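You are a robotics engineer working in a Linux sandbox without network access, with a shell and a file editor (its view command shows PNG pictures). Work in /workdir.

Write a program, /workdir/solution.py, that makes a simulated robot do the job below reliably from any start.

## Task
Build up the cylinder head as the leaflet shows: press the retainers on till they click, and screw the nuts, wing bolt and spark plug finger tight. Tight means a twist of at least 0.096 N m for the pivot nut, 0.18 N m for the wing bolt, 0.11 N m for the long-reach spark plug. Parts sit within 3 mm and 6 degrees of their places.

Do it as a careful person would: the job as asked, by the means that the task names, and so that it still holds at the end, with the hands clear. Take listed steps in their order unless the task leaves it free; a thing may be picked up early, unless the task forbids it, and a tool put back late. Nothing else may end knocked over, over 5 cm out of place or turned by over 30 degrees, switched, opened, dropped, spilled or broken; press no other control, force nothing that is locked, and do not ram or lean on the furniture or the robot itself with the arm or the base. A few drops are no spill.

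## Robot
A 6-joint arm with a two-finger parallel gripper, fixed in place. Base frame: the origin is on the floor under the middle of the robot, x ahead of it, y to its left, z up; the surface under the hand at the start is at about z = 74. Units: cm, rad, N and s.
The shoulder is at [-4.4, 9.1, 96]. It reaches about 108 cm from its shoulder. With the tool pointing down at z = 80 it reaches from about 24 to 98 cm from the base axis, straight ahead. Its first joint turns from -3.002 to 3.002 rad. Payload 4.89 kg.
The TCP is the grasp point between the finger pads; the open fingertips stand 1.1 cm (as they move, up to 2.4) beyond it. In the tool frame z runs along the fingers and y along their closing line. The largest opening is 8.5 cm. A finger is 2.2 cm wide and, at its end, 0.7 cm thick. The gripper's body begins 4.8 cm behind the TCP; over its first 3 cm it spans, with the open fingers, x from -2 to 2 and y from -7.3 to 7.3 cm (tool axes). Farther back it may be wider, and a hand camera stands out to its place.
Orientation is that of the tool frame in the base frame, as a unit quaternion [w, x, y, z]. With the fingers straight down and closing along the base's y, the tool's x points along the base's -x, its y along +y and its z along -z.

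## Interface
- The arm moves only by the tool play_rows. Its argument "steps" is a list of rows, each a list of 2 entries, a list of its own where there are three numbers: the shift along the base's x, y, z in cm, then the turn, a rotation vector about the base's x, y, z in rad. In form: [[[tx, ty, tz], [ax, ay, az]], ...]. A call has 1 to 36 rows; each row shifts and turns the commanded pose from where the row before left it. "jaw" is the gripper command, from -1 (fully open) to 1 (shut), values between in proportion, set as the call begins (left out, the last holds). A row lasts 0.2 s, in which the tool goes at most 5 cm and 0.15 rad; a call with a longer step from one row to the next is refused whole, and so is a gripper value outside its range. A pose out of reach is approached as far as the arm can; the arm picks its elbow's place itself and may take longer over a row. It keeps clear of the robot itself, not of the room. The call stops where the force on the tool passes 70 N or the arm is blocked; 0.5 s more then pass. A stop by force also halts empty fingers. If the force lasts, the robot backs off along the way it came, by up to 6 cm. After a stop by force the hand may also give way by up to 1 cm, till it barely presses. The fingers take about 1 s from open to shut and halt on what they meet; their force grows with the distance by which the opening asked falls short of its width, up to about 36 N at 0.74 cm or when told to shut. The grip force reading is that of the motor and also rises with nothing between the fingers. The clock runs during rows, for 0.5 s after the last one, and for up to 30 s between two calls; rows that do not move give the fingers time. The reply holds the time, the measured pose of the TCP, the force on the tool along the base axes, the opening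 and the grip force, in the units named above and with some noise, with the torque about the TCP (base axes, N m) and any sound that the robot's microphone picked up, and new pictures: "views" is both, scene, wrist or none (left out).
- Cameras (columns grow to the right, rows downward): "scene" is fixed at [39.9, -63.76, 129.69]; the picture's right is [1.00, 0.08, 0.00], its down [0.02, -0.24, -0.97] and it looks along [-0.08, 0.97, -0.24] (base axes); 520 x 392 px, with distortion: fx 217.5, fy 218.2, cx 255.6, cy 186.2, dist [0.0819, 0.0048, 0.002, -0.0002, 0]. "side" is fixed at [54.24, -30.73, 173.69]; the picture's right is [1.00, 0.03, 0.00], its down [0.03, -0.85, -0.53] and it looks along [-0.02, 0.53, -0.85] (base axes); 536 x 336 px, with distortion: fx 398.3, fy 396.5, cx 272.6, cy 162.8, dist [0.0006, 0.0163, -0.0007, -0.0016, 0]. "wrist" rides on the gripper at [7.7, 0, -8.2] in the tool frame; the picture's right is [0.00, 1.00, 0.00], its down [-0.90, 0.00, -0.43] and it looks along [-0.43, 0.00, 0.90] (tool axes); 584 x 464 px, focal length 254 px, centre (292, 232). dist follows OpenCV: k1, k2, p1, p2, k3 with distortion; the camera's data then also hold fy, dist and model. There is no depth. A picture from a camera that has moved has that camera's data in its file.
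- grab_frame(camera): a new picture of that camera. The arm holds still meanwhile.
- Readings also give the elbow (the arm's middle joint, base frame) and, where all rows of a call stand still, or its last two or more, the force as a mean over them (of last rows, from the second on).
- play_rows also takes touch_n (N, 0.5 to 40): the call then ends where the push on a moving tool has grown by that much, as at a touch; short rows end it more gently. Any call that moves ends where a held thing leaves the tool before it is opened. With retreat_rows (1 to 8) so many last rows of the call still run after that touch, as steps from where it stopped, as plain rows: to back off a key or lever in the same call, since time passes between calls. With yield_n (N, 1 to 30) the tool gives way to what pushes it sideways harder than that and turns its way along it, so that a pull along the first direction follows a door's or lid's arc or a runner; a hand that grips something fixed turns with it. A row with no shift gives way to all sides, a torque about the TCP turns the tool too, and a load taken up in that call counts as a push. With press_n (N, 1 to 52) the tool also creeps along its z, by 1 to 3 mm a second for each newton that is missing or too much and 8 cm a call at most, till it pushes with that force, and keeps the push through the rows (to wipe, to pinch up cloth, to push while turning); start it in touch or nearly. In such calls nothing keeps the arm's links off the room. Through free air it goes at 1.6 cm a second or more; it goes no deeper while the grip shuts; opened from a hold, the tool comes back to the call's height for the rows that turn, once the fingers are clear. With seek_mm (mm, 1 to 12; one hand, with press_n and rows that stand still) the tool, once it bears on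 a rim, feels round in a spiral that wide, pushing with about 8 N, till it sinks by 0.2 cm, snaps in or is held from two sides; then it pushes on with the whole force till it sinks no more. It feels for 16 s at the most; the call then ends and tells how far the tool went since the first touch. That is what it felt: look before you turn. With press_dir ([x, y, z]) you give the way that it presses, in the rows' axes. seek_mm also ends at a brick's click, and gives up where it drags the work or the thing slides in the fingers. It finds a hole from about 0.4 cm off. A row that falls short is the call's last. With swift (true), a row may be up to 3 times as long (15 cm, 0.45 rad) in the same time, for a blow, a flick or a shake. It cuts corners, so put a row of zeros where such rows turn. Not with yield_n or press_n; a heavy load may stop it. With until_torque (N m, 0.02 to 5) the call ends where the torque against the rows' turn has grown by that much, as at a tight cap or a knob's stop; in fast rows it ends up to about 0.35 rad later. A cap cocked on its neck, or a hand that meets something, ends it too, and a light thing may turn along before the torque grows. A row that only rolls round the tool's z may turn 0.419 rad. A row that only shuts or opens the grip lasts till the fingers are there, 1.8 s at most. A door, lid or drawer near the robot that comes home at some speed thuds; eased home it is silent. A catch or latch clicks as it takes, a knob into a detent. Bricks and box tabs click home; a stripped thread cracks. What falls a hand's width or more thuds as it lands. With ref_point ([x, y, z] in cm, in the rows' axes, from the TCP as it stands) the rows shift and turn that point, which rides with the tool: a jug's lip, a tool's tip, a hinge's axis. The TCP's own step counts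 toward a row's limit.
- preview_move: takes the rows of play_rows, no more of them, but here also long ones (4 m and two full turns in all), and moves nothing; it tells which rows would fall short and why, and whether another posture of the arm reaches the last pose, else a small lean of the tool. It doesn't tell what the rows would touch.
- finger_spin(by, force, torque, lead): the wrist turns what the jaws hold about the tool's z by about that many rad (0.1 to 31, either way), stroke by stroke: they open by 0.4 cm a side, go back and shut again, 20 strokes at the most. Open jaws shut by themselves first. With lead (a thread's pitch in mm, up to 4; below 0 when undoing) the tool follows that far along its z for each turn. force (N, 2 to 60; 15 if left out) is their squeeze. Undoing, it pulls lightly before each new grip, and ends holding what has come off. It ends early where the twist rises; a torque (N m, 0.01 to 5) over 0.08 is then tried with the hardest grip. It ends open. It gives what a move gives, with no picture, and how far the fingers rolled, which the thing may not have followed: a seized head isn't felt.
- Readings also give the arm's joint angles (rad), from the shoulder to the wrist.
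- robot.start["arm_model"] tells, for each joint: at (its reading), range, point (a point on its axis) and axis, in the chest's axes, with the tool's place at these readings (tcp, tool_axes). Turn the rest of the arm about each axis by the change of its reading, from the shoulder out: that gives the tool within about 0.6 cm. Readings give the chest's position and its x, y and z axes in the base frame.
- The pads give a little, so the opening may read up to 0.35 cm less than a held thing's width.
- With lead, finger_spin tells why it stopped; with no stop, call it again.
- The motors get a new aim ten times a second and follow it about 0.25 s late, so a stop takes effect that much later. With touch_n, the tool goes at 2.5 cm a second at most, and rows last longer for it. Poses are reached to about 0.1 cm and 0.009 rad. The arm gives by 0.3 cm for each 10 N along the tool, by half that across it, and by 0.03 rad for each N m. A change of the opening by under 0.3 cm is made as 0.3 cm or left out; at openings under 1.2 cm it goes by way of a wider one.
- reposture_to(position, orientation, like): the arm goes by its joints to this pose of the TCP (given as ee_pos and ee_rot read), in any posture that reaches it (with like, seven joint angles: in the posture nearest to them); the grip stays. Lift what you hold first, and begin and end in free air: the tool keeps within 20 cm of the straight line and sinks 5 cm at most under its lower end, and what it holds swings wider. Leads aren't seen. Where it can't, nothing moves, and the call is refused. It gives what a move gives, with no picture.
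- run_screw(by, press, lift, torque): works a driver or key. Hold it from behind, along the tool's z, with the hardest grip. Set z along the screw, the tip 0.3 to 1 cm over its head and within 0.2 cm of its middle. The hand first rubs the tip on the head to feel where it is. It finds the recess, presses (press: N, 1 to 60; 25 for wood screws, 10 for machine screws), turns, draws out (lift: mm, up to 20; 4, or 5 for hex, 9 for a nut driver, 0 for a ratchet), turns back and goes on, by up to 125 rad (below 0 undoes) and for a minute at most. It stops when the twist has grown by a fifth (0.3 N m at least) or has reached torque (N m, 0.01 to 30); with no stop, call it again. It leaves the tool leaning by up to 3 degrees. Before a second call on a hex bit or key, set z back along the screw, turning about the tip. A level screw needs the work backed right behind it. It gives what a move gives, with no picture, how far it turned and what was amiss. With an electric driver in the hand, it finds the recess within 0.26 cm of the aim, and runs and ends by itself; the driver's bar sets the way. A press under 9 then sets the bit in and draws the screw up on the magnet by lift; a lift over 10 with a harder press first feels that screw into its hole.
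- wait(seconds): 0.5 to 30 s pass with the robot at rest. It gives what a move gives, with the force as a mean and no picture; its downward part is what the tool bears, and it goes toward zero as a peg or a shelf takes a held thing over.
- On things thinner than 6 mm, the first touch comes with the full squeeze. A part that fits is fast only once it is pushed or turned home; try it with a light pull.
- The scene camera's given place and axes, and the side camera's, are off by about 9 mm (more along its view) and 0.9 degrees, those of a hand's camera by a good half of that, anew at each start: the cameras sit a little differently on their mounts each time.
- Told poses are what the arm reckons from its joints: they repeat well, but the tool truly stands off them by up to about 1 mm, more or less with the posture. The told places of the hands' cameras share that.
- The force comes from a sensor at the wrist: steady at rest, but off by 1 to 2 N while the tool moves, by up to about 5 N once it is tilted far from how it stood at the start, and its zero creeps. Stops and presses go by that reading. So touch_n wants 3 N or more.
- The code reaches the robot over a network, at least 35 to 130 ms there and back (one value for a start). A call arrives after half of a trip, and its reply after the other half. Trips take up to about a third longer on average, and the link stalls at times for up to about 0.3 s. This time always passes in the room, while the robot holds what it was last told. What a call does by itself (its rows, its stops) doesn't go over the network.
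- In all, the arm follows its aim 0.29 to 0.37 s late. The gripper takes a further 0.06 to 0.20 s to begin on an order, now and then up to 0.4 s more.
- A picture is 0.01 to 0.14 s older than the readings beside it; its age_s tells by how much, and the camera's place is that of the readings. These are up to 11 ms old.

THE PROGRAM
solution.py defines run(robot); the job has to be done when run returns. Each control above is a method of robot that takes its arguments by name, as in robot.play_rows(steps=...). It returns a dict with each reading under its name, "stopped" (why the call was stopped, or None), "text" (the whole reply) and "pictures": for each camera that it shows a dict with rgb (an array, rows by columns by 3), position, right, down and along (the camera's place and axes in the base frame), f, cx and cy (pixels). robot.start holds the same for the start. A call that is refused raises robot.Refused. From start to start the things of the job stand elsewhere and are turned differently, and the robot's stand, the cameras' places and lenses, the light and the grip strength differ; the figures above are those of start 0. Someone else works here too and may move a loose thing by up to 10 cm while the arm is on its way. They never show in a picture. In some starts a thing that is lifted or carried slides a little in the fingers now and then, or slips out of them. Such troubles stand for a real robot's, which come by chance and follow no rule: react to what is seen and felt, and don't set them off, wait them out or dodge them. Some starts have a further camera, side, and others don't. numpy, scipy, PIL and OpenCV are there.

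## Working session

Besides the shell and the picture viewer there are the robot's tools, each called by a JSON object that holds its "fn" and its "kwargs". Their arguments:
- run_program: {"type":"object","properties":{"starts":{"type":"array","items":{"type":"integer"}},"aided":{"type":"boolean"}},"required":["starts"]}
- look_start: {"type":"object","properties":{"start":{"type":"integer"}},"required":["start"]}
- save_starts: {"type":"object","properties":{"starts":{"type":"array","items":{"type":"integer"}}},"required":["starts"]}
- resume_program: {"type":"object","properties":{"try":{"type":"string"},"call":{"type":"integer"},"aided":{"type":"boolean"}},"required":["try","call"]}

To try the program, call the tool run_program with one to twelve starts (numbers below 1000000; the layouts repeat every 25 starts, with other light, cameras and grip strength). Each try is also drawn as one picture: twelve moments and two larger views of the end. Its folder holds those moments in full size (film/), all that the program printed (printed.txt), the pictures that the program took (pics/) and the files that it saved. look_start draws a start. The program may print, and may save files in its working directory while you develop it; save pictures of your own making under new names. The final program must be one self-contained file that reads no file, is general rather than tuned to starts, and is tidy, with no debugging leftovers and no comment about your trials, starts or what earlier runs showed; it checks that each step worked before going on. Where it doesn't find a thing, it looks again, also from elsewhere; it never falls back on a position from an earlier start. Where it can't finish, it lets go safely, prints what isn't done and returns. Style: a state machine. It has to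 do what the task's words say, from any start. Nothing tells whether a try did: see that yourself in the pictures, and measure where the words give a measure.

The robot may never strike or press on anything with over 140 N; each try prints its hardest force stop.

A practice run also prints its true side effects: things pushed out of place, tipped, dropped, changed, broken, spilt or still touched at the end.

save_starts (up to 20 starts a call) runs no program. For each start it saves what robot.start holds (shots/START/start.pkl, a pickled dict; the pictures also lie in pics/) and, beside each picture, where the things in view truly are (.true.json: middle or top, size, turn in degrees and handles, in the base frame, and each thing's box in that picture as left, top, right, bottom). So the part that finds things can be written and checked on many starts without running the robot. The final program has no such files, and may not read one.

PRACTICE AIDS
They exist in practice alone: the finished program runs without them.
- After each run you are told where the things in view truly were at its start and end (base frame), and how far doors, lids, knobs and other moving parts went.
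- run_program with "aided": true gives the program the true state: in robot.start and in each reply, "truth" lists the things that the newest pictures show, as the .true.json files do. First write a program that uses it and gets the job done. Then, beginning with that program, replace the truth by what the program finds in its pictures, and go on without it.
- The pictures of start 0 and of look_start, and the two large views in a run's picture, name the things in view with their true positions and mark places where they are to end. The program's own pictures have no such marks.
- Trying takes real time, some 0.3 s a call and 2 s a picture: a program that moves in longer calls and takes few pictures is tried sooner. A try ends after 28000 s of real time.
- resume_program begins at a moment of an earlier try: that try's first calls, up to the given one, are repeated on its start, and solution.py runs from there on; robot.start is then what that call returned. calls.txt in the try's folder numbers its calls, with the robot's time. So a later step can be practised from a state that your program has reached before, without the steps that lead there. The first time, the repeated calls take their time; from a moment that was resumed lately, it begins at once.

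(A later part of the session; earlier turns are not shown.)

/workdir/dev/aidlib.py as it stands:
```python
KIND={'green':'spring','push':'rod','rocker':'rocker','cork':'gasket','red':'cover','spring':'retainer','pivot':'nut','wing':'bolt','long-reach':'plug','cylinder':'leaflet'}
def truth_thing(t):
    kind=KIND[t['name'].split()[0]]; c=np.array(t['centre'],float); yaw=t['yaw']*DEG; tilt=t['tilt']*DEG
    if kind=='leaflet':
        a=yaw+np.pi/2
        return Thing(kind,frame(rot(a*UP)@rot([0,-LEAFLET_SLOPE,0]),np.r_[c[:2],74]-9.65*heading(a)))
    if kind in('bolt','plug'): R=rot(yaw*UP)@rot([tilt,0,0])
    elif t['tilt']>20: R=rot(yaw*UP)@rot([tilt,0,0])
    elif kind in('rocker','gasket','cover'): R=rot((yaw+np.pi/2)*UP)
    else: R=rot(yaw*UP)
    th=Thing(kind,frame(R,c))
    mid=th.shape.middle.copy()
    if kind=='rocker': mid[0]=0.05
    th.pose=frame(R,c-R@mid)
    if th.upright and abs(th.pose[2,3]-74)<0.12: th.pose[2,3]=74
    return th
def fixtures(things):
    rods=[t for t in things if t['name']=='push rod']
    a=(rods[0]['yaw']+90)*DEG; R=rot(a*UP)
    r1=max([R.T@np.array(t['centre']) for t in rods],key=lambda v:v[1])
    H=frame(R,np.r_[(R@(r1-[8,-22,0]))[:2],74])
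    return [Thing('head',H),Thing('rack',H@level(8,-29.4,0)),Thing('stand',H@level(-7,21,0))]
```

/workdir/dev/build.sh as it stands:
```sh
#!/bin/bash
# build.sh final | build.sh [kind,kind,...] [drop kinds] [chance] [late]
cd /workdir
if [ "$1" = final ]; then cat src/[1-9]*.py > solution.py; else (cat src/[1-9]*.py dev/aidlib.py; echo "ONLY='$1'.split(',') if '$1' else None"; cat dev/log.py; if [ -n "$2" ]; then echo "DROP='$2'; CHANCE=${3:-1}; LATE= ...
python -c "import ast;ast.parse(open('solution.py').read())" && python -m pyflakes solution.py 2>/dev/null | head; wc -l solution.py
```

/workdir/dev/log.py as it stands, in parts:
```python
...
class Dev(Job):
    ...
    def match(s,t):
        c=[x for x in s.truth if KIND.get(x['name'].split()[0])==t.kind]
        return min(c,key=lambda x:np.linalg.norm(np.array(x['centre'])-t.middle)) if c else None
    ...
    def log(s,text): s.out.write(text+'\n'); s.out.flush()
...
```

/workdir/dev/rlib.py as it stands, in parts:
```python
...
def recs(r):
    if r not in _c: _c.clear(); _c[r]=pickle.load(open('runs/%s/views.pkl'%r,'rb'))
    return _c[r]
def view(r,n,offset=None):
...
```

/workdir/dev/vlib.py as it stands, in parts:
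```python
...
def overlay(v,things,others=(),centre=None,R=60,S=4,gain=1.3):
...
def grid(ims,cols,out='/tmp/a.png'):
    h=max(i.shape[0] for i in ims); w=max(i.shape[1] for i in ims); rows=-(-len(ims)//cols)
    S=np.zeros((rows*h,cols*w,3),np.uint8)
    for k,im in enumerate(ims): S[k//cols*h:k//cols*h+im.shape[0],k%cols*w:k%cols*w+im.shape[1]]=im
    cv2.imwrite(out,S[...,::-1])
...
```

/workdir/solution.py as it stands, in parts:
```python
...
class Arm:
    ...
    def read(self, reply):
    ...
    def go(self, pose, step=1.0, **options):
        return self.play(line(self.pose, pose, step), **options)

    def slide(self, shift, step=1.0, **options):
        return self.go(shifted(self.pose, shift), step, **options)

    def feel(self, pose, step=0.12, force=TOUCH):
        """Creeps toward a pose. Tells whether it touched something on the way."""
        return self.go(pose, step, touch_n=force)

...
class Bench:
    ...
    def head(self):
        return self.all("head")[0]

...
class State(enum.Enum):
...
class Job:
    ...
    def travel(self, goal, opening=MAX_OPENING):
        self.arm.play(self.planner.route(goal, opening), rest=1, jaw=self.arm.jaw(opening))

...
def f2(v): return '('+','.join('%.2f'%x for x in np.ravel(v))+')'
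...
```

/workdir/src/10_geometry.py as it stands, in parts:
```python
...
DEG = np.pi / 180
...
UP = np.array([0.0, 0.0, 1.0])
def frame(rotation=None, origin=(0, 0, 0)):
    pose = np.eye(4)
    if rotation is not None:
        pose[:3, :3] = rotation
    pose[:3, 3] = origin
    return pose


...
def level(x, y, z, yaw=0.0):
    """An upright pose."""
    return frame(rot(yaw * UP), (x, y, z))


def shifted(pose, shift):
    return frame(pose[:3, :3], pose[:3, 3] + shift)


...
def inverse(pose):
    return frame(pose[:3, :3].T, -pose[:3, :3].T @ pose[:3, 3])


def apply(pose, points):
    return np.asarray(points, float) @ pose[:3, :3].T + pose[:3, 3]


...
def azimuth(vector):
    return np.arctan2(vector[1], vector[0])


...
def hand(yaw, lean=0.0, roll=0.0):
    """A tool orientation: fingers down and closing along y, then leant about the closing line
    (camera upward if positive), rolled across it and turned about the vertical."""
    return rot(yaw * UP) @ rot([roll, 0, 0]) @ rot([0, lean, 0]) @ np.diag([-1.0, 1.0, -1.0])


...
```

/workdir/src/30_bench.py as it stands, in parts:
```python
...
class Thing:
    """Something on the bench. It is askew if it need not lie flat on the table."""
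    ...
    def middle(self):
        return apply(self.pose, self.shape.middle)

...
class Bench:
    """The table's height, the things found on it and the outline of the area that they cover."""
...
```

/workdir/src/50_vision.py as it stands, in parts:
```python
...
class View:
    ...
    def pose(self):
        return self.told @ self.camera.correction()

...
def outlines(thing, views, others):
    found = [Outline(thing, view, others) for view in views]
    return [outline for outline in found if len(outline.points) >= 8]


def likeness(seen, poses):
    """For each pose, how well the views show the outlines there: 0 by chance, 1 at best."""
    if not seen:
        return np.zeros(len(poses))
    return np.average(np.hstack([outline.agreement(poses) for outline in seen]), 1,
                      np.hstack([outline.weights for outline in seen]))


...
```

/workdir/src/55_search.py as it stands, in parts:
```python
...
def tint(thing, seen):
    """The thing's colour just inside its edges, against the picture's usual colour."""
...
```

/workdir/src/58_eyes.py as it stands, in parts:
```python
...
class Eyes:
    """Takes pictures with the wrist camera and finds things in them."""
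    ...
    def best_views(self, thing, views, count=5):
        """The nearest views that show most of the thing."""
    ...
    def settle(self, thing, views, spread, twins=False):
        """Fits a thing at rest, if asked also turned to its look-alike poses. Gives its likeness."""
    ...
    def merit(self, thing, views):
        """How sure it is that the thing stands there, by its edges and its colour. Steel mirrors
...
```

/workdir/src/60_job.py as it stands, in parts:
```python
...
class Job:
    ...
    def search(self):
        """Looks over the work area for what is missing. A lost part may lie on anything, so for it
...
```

{"fn": "run_program", "kwargs": {"starts": [508]}}

```text
start 508: the program ran to its end; ended at 363 s after 117 calls; force stops 0; side effects: none; picture: runs/038_start508/film.png
truly, at the start (base frame, cm): green valve spring middle [41.3, -13.7, 75.2], turned -154.0 degrees; push rod middle [69.0, -32.0, 79.2], turned -90.0 degrees; rocker arm middle [74.5, -54.5, 74.7], turned -31.0 degrees; green valve spring middle [74.9, -47.4, 75.2], turned -18.0 degrees; push rod middle [69.0, -36.5, 79.2], turned -90.0 degrees; rocker arm middle [45.1, -5.9, 74.7], turned 10.0 degrees; cork cover gasket middle [54.0, 11.0, 75.5], turned -90.0 degrees; red rocker cover middle [70.9, 16.1, 78.0], turned 129.0 degrees; spring retainer middle [58.5, -30.8, 74.5], turned -117.0 degrees; pivot nut middle [52.1, -32.3, 74.6], turned -86.0 degrees; spring retainer middle [77.1, -32.0, 74.5], turned -46.0 degrees; pivot nut middle [48.4, -34.2, 74.6], turned 153.0 degrees; wing bolt middle [74.6, -8.6, 74.7], turned 33.0 degrees; long-reach spark plug middle [60.0, -48.4, 75.0], turned 23.0 degrees
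truly, at the end (base frame, cm): green valve spring middle [41.3, -13.7, 75.2], turned -154.0 degrees; push rod middle [69.0, -32.0, 79.2], turned -90.0 degrees; rocker arm middle [74.5, -54.5, 74.7], turned -31.0 degrees; green valve spring middle [74.9, -47.4, 75.2], turned -18.0 degrees; push rod middle [69.0, -36.5, 79.2], turned -90.0 degrees; rocker arm middle [45.1, -5.9, 74.7], turned 10.0 degrees; cork cover gasket middle [54.0, 11.0, 75.5], turned -90.0 degrees; red rocker cover middle [70.9, 16.1, 78.0], turned 129.0 degrees; spring retainer middle [58.5, -30.8, 74.5], turned -117.0 degrees; pivot nut middle [52.1, -32.3, 74.6], turned -86.0 degrees; spring retainer middle [77.1, -32.0, 74.5], turned -46.0 degrees; pivot nut middle [48.4, -34.2, 74.6], turned 153.0 degrees; wing bolt middle [74.6, -8.6, 74.7], turned 33.0 degrees; long-reach spark plug middle [60.0, -48.4, 75.0], turned 23.0 degrees; cylinder head leaflet middle [90.9, -12.0, 87.3], turned -90.0 degrees
(-7, -10, 7) True [-4.45 -9.98  6.95]
(-7, -10, 7.9) True [ -2.62 -10.03   7.93]
(-7, -10, 6) True [ -4.59 -10.05   5.96]
(-2.8, -15, 7) True [ -2.82 -12.54   7.07]
(-3.2, -11.2, 12) True [ -3.21 -11.25   7.7 ]
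(-4.3, -11.2, 12) True [ -4.35 -11.18   7.08]
(0, 11, 7) True [0.06 9.02 7.01]
(0, 7.6, 13) True [0.01 7.61 9.25]
(-9, 0, 8) True [-6.69 -0.02  8.03]
left 14 calls 117 cpu 32 |
```

```bash
cd /workdir; cat > dev/x_head.py <<'EOF'
class X(Dev):
    def choose(s):
        H=s.bench.head.pose; yaw0=azimuth(H[:3,0]); arm=s.arm; B=inverse(H)
        stud=apply(H,(0,2.6,16))
        for R,ax in ((hand(yaw0+np.pi/2,48*DEG),0),(hand(yaw0,0,-40*DEG),1)):
          sign=np.sign(-R[2,ax]); print('axis',ax,sign,f2(R[:,2]))
          for k,z in enumerate((-6,-8,-9.5,-11,-13,-15,-17,-20,-23)):
            q=np.zeros(3); q[ax]=sign*(8.5 if ax else 7); q[2]=z
            p=frame(R,stud-R@q)
            try:
                if k==0: s.travel(shifted(p,8*UP),2)
                arm.go(p); t=arm.feel(shifted(p,sign*R[:,ax]*(6.5 if ax else 5.5)),.2,3); print(z,t,apply(inverse(arm.pose),stud)); arm.go(p)
            except Setback as e: print(z,e)
          arm.slide(8*UP)
        return State.DONE
def run(robot): X(robot).run()
EOF
dev/build.sh; cat dev/x_head.py >> solution.py; python - <<'EOF'
exec(open('/workdir/src/10_geometry.py').read())
print(hand(np.pi/2,48*DEG).round(2)); print(hand(0,0,-40*DEG).round(2))
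EOF
```

```text
2309 solution.py
[[-0.   -1.   -0.  ]
 [-0.67  0.   -0.74]
 [ 0.74  0.   -0.67]]
[[-1.    0.    0.  ]
 [ 0.    0.77 -0.64]
 [ 0.   -0.64 -0.77]]
```

```bash
cd /workdir; sed -i 's/hand(yaw0+np.pi\/2,48\*DEG),0),(hand(yaw0,0,-40\*DEG),1)/hand(yaw0,48*DEG),0),(hand(yaw0-np.pi\/2,0,-44*DEG),1)/; s/-17,-20,-23/-17,-20/' dev/x_head.py; dev/build.sh; cat dev/x_head.py >> solution.py
```

```text
2309 solution.py
```

{"fn": "run_program", "kwargs": {"starts": [508], "aided": true}}

```text
start 508: the program ran to its end; ended at 321 s after 120 calls; force stops 0; side effects: none; picture: runs/039_start508/film.png
truly, at the start (base frame, cm): green valve spring middle [41.3, -13.7, 75.2], turned -154.0 degrees; push rod middle [69.0, -32.0, 79.2], turned -90.0 degrees; rocker arm middle [74.5, -54.5, 74.7], turned -31.0 degrees; green valve spring middle [74.9, -47.4, 75.2], turned -18.0 degrees; push rod middle [69.0, -36.5, 79.2], turned -90.0 degrees; rocker arm middle [45.1, -5.9, 74.7], turned 10.0 degrees; cork cover gasket middle [54.0, 11.0, 75.5], turned -90.0 degrees; red rocker cover middle [70.9, 16.1, 78.0], turned 129.0 degrees; spring retainer middle [58.5, -30.8, 74.5], turned -117.0 degrees; pivot nut middle [52.1, -32.3, 74.6], turned -86.0 degrees; spring retainer middle [77.1, -32.0, 74.5], turned -46.0 degrees; pivot nut middle [48.4, -34.2, 74.6], turned 153.0 degrees; wing bolt middle [74.6, -8.6, 74.7], turned 33.0 degrees; long-reach spark plug middle [60.0, -48.4, 75.0], turned 23.0 degrees
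truly, at the end (base frame, cm): green valve spring middle [41.3, -13.7, 75.2], turned -154.0 degrees; push rod middle [69.0, -32.0, 79.2], turned -90.0 degrees; rocker arm middle [74.5, -54.5, 74.7], turned -31.0 degrees; green valve spring middle [74.9, -47.4, 75.2], turned -18.0 degrees; push rod middle [69.0, -36.5, 79.2], turned -90.0 degrees; rocker arm middle [45.1, -5.9, 74.7], turned 10.0 degrees; cork cover gasket middle [54.0, 11.0, 75.5], turned -90.0 degrees; red rocker cover middle [70.9, 16.1, 78.0], turned 129.0 degrees; spring retainer middle [58.5, -30.8, 74.5], turned -117.0 degrees; pivot nut middle [52.1, -32.3, 74.6], turned -86.0 degrees; spring retainer middle [77.1, -32.0, 74.5], turned -46.0 degrees; pivot nut middle [48.4, -34.2, 74.6], turned 153.0 degrees; wing bolt middle [74.6, -8.6, 74.7], turned 33.0 degrees; long-reach spark plug middle [60.0, -48.4, 75.0], turned 23.0 degrees
axis 0 -1.0 (-0.74,-0.00,-0.67)
-6 True [-1.58 -0.11 -5.97]
-8 True [-1.72  0.01 -7.93]
-9.5 True [-5.59  0.05 -9.51]
-11 True [ -5.59  -0.03 -10.93]
-13 True [ -4.73   0.08 -13.03]
-15 True [ -4.43  -0.01 -14.97]
-17 True [ -4.49  -0.02 -17.03]
-20 True [ -4.56   0.01 -19.89]
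axis 1 1.0 (-0.69,-0.00,-0.72)
-6 True [-0.07  6.3  -5.97]
-8 True [ 0.06  6.08 -8.05]
-9.5 True [-0.03  5.17 -9.49]
-11 True [ -0.03   4.88 -11.06]
-13 True [  0.14   5.91 -13.01]
-15 True [  0.05   6.23 -14.96]
-17 True [  0.03   4.14 -17.02]
-20 True [ -0.25   4.95 -19.9 ]
left 14 calls 120 cpu 32 |
```

```bash
cd /workdir; grep "CONF nut\|HAND nut" runs/035_start508/log.txt | cut -c1-150; grep -h -B1 "touch_n': 15" runs/03[345]_*/log.txt | grep -v "touch_n': 15\|^--" | wc -l; cat > /tmp/a.py <<'EOF'
import re,glob,collections
W=collections.defaultdict(list)
for f in sorted(glob.glob('runs/03[345]_*/log.txt')):
    for l in open(f):
        m=re.match(r'PLAN (\w+) -> \w+ hold (\d+)',l)
        if m: k=m[1]+m[2]
        if "touch_n': 15" in l: W[k].append(float(re.search(r' w(\S+)',l)[1]))
for k in sorted(W): w=sorted(W[k]); print(k,len(w),w[:3],w[len(w)//2],w[-3:])
EOF
python /tmp/a.py; cat > /tmp/a.py <<'EOF'
exec(open('dev/rlib.py').read())
r='035_start508'; R=recs(r); last=[x for x in R if x['state']=='look'][0]; L=view(r,last['n'])
V=[view(r,x['n'],L.camera.offset) for x in R if x['state']=='survey']
b=Bench(L.table); b.things=L.things; E=Eyes(None,b); ims=[]
fake=[t for t in L.things if t.kind=='nut' and t.middle[0]>70][0]; true=Thing('nut',level(52.1,-32.3,L.table,-86*DEG))
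for t in (fake,true):
    c=E.best_views(t,V); E.settle(t,c,.2,True); print(t.middle,E.merit(t,c),[round(likeness(outlines(t,[v],b.things),t.pose[None])[0],2) for v in c],tint(t,outlines(t,c,b.things)))
    ims+=[overlay(v,[t],b.things,t.middle,28,4) for v in c]
grid(ims,5)
EOF
python /tmp/a.py
```

```text
CONF nut True like 0.40 moved(-0.10,0.03,-0.00) err (25.50,21.13,0.02) tilt 0/0
CONF nut True like 0.22 moved(-0.14,0.07,-0.00) err (25.36,21.20,0.02) tilt 0/0
HAND nut change(0.03,-0.01,-0.40) rot(0.00,-0.03,-0.01) prior-err (27.23,29.57,-3.50) tilt 0/0 err (27.26,29.56,-3.90) tilt 0/0
CONF nut True like 0.22 moved(0.03,-0.03,-0.01) err (21.35,34.18,-0.03) tilt 0/0
CONF nut True like 0.50 moved(-0.00,-0.00,-0.00) err (0.10,-0.05,0.01) tilt 0/0
HAND nut change(-0.02,0.00,-0.01) rot(-0.00,0.00,0.00) prior-err (-0.08,-0.00,-0.01) tilt 1/1 err (-0.10,0.00,-0.02) tilt 1/1
CONF nut True like 0.90 moved(-0.03,-0.02,0.00) err (-0.00,-0.03,-0.00) tilt 0/0
CONF nut True like 0.39 moved(0.01,-0.01,0.01) err (0.01,-0.04,0.00) tilt 0/0
CONF nut True like 0.33 moved(0.01,0.02,0.00) err (0.01,-0.02,0.01) tilt 0/0
CONF nut True like 0.35 moved(-0.02,-0.00,0.00) err (-0.00,-0.02,0.01) tilt 0/0
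HAND nut change(-0.06,0.00,-0.05) rot(0.00,-0.00,0.00) prior-err (0.03,-0.03,0.13) tilt 0/0 err (-0.03,-0.03,0.08) tilt 0/0
373
bolt0 1 [3.59] 3.59 [3.59]
bolt1 18 [3.56, 3.56, 3.56] 3.6 [3.6, 3.6, 3.61]
bolt2 8 [0.51, 0.55, 0.55] 0.56 [0.56, 0.56, 0.57]
cover0 7 [3.39, 3.39, 3.4] 3.4 [3.4, 3.41, 3.54]
cover1 12 [4.59, 4.59, 4.6] 4.6 [4.61, 4.61, 4.61]
cover3 1 [0.6] 0.6 [0.6]
cover5 1 [0.55] 0.55 [0.55]
gasket0 14 [0.63, 0.63, 0.63] 0.64 [0.65, 0.65, 0.67]
gasket1 3 [0.64, 0.64, 0.65] 0.64 [0.64, 0.64, 0.65]
nut0 23 [1.67, 1.67, 1.68] 1.68 [1.72, 1.72, 1.73]
nut1 25 [0.0, 1.67, 1.67] 1.68 [1.72, 1.72, 1.73]
nut2 6 [1.24, 1.67, 1.68] 1.68 [1.68, 1.71, 1.73]
nut3 7 [1.56, 1.68, 1.92] 1.92 [1.92, 1.95, 1.97]
plug0 1 [1.2] 1.2 [1.2]
plug1 24 [1.2, 1.2, 1.2] 1.24 [1.27, 1.28, 1.28]
plug3 2 [2.37, 2.37] 2.37 [2.37, 2.37]
plug4 2 [1.32, 1.33] 1.33 [1.32, 1.33]
retainer0 44 [0.0, 2.27, 2.27] 2.36 [2.41, 2.41, 2.41]
retainer1 12 [2.28, 2.29, 2.35] 2.41 [2.41, 2.41, 2.41]
rocker0 50 [1.86, 1.86, 1.86] 1.88 [1.89, 1.89, 1.89]
rocker3 12 [6.27, 6.27, 6.29] 6.32 [6.32, 6.32, 6.35]
rod0 45 [0.0, 0.59, 0.59] 0.6 [0.61, 0.61, 0.61]
rod1 11 [0.6, 0.6, 0.6] 0.6 [0.61, 0.61, 0.61]
rod2 1 [0.61] 0.61 [0.61]
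spring0 42 [2.16, 2.18, 2.19] 2.27 [2.29, 2.29, 2.29]
spring1 1 [2.28] 2.28 [2.28]
[ 77.76 -11.23  74.62] 0.3171786680517016 [np.float64(0.37), np.float64(0.33), np.float64(0.28), np.float64(0.27), np.float64(0.44)] [-0.08  0.07 -0.04]
[ 52.2  -32.35  74.62] 0.34932764827500845 [np.float64(0.81), np.float64(0.84), np.float64(0.77), np.float64(0.74), np.float64(0.67)] [-0.19  0.19  0.62]
```

View /tmp/a.png

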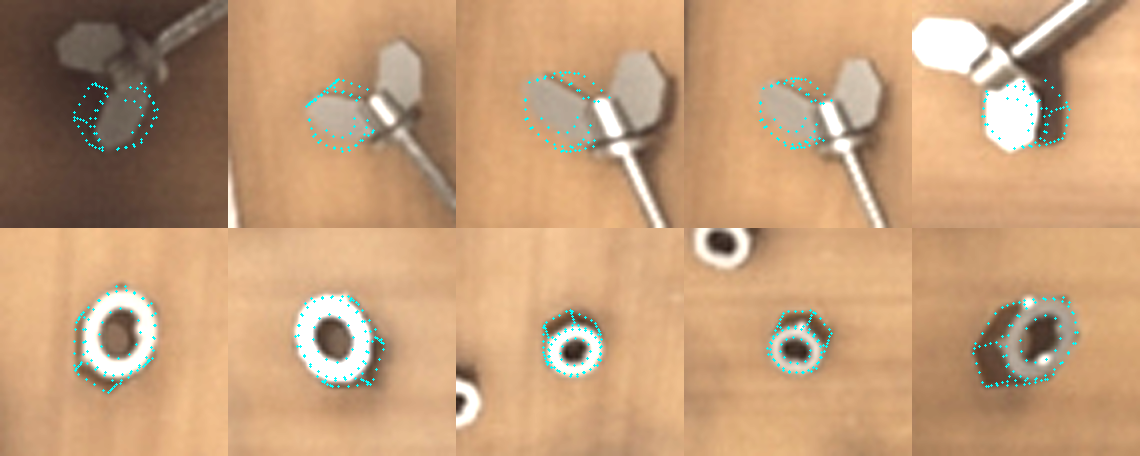

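```bash
cd /workdir; cat > /tmp/a.py <<'EOF'
exec(open('dev/rlib.py').read())
ims=[]
for r,n in (('035_start503',239),('035_start501',243),('035_start509',238),('035_start509',558)):
    ns=[x['n'] for x in recs(r) if x['n']<=n][-4:]; nx=[x['n'] for x in recs(r) if x['n']>n][0]; p=view(r,nx).part
    for k in ns:
        v=view(r,k); big=p.kind=='rocker'; ims.append(overlay(v,[],[],p.middle,60 if big else 30,2.3 if big else 4.6,1.3 if big else 2.2))
grid(ims,4)
EOF
python /tmp/a.py
```

```text
(no output)
```

View /tmp/a.png

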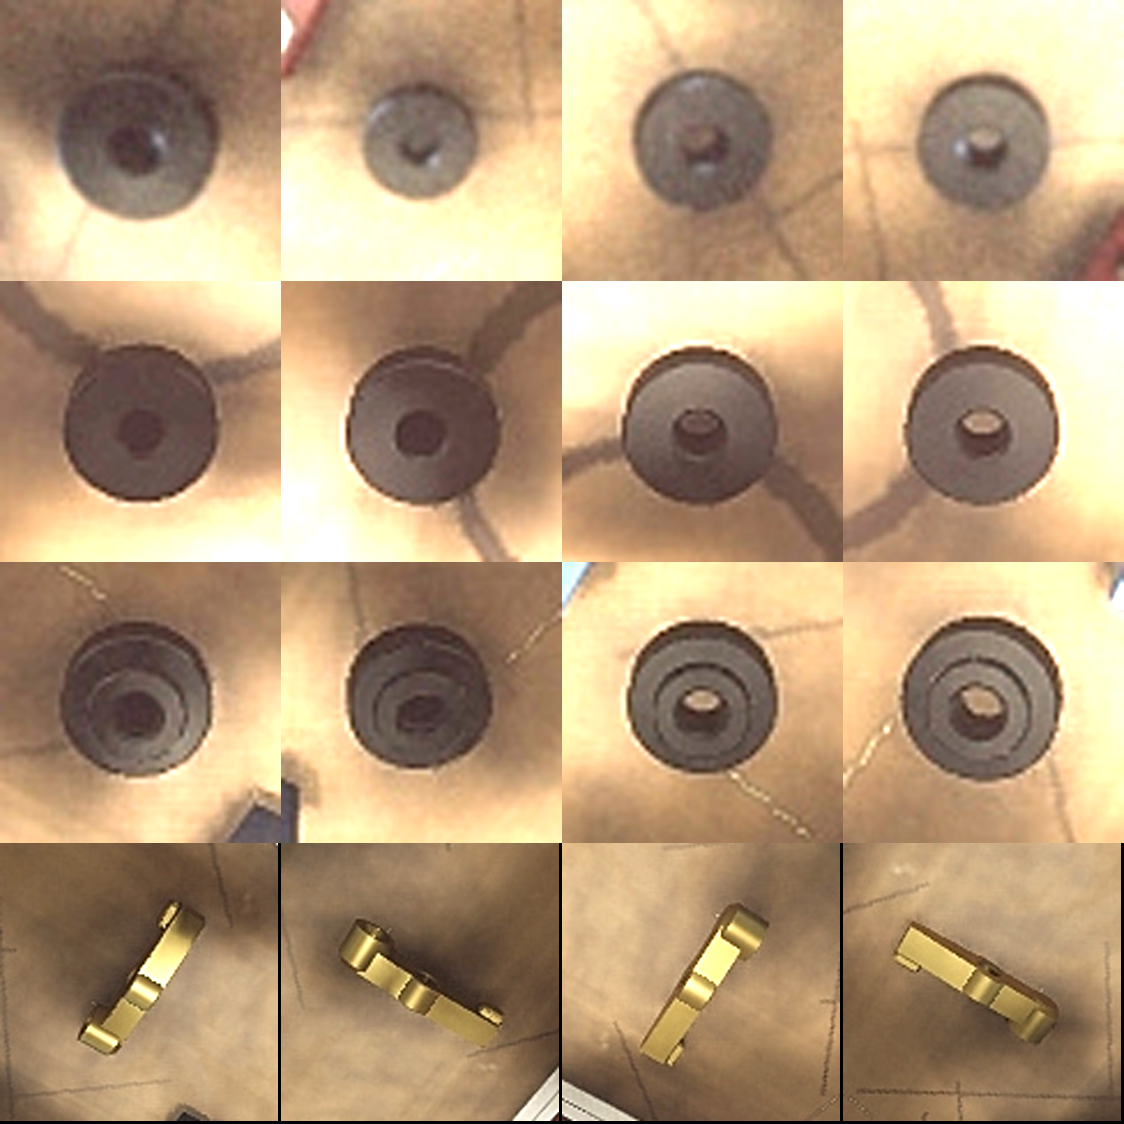

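```bash
cd /workdir; grep -h "^INSP" runs/03[345]_*/log.txt | awk '{print $2,$NF}' | sort | uniq -c | tr '\n' ';'; echo; grep -h "^IDENT" -B0 runs/03[45]_*/log.txt | grep -c "/180"; cat > /tmp/a.py <<'EOF'
exec(open('dev/rlib.py').read())
ims=[]
for r,n in (('035_start500',683),('035_start501',611),('035_start501',563)):
    ns=[x['n'] for x in recs(r) if x['n']<=n][-4:]; nx=[x['n'] for x in recs(r) if x['n']>n][0]; p=view(r,nx).part
    for k in ns:
        v=view(r,k); ims.append(overlay(v,[p] if k==ns[-1] else [],[],p.middle,52,3.2,1.3))
grid(ims,4)
EOF
python /tmp/a.py
```

```text
     12 bolt t0;     13 cover t0;      1 cover t180;     13 gasket t0;      1 gasket t35;      2 nut None;     42 nut t0;      1 nut t90;      2 plug None;     18 plug t0;     33 retainer t0;      5 retainer t90;      2 rocker None;     38 rocker t0;      1 rocker t180;      3 rod None;     37 rod t0;      2 rod t180;     35 spring t0;
13
```

View /tmp/a.png

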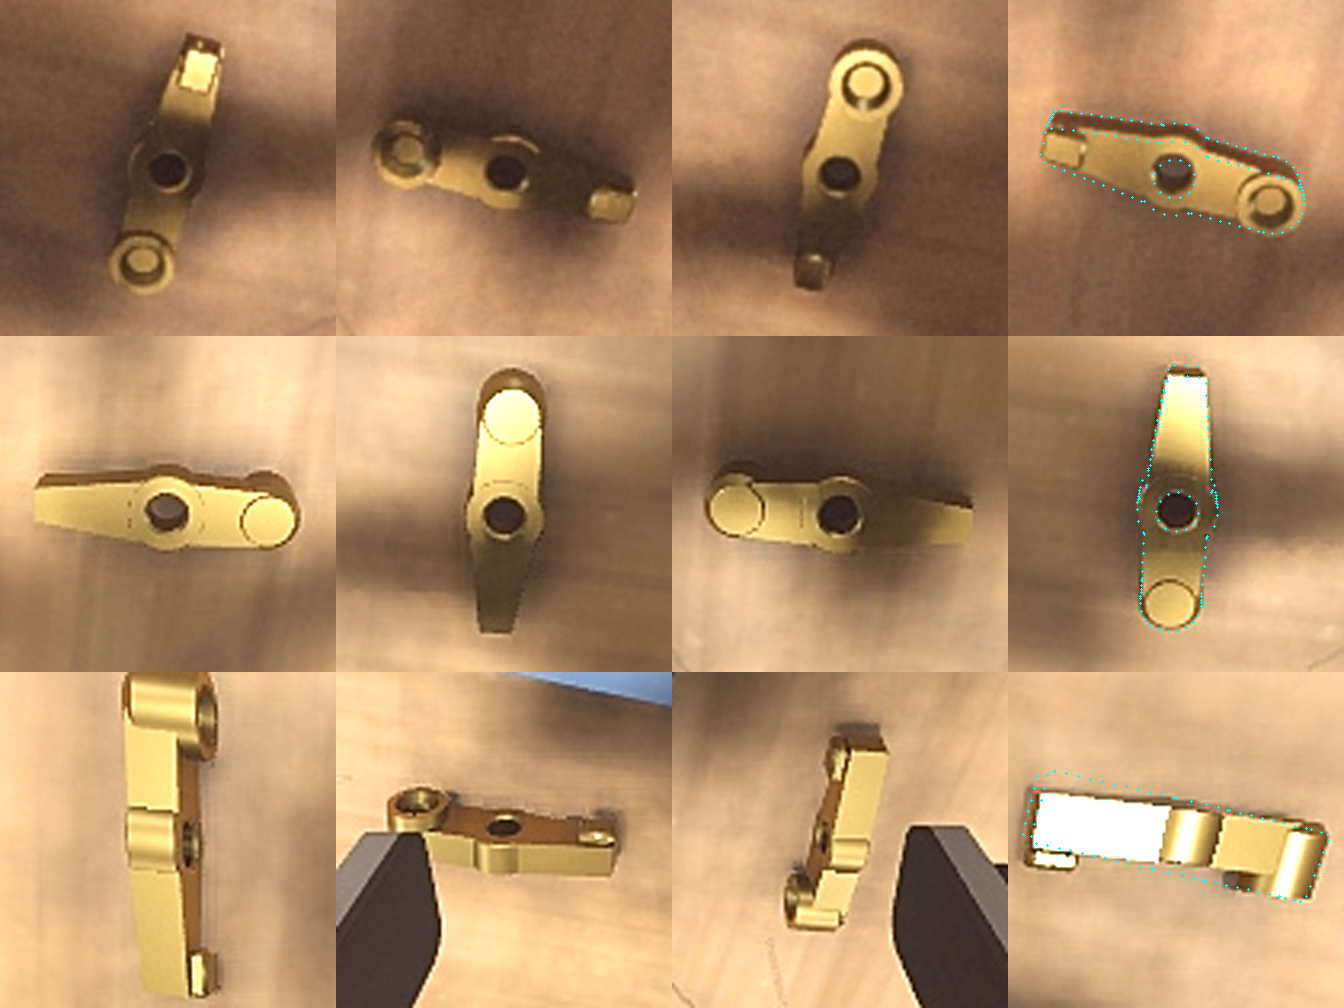

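```bash
cd /workdir; cat > /tmp/a.py <<'EOF'
exec(open('dev/rlib.py').read())
ims=[]
for r,n,R,S,ks in (('035_start500',348,100,3.2,(1,)),('035_start508',390,100,3.2,(0,)),):
    ns=[x['n'] for x in recs(r) if x['n']<=n][-4:]; nx=[x['n'] for x in recs(r) if x['n']>n][0]; p=view(r,nx).part
    for k in range(4):
        v=view(r,ns[k])
        if k in (1,2): 
            for z in (0.6,9.9): ims.append(overlay(v,[],[],apply(p.pose,(0,0,z)),17,8,1.3))
for r,n,R,S in (('035_start503',676,22,6.2),('035_start508',131,30,4.6)):
    ns=[x['n'] for x in recs(r) if x['n']<=n][-4:]; nx=[x['n'] for x in recs(r) if x['n']>n][0]; p=view(r,nx).part
    for k in ns: ims.append(overlay(view(r,k),[],[],p.middle,R,S,1.5))
grid(ims,4)
EOF
python /tmp/a.py
```

```text
(no output)
```

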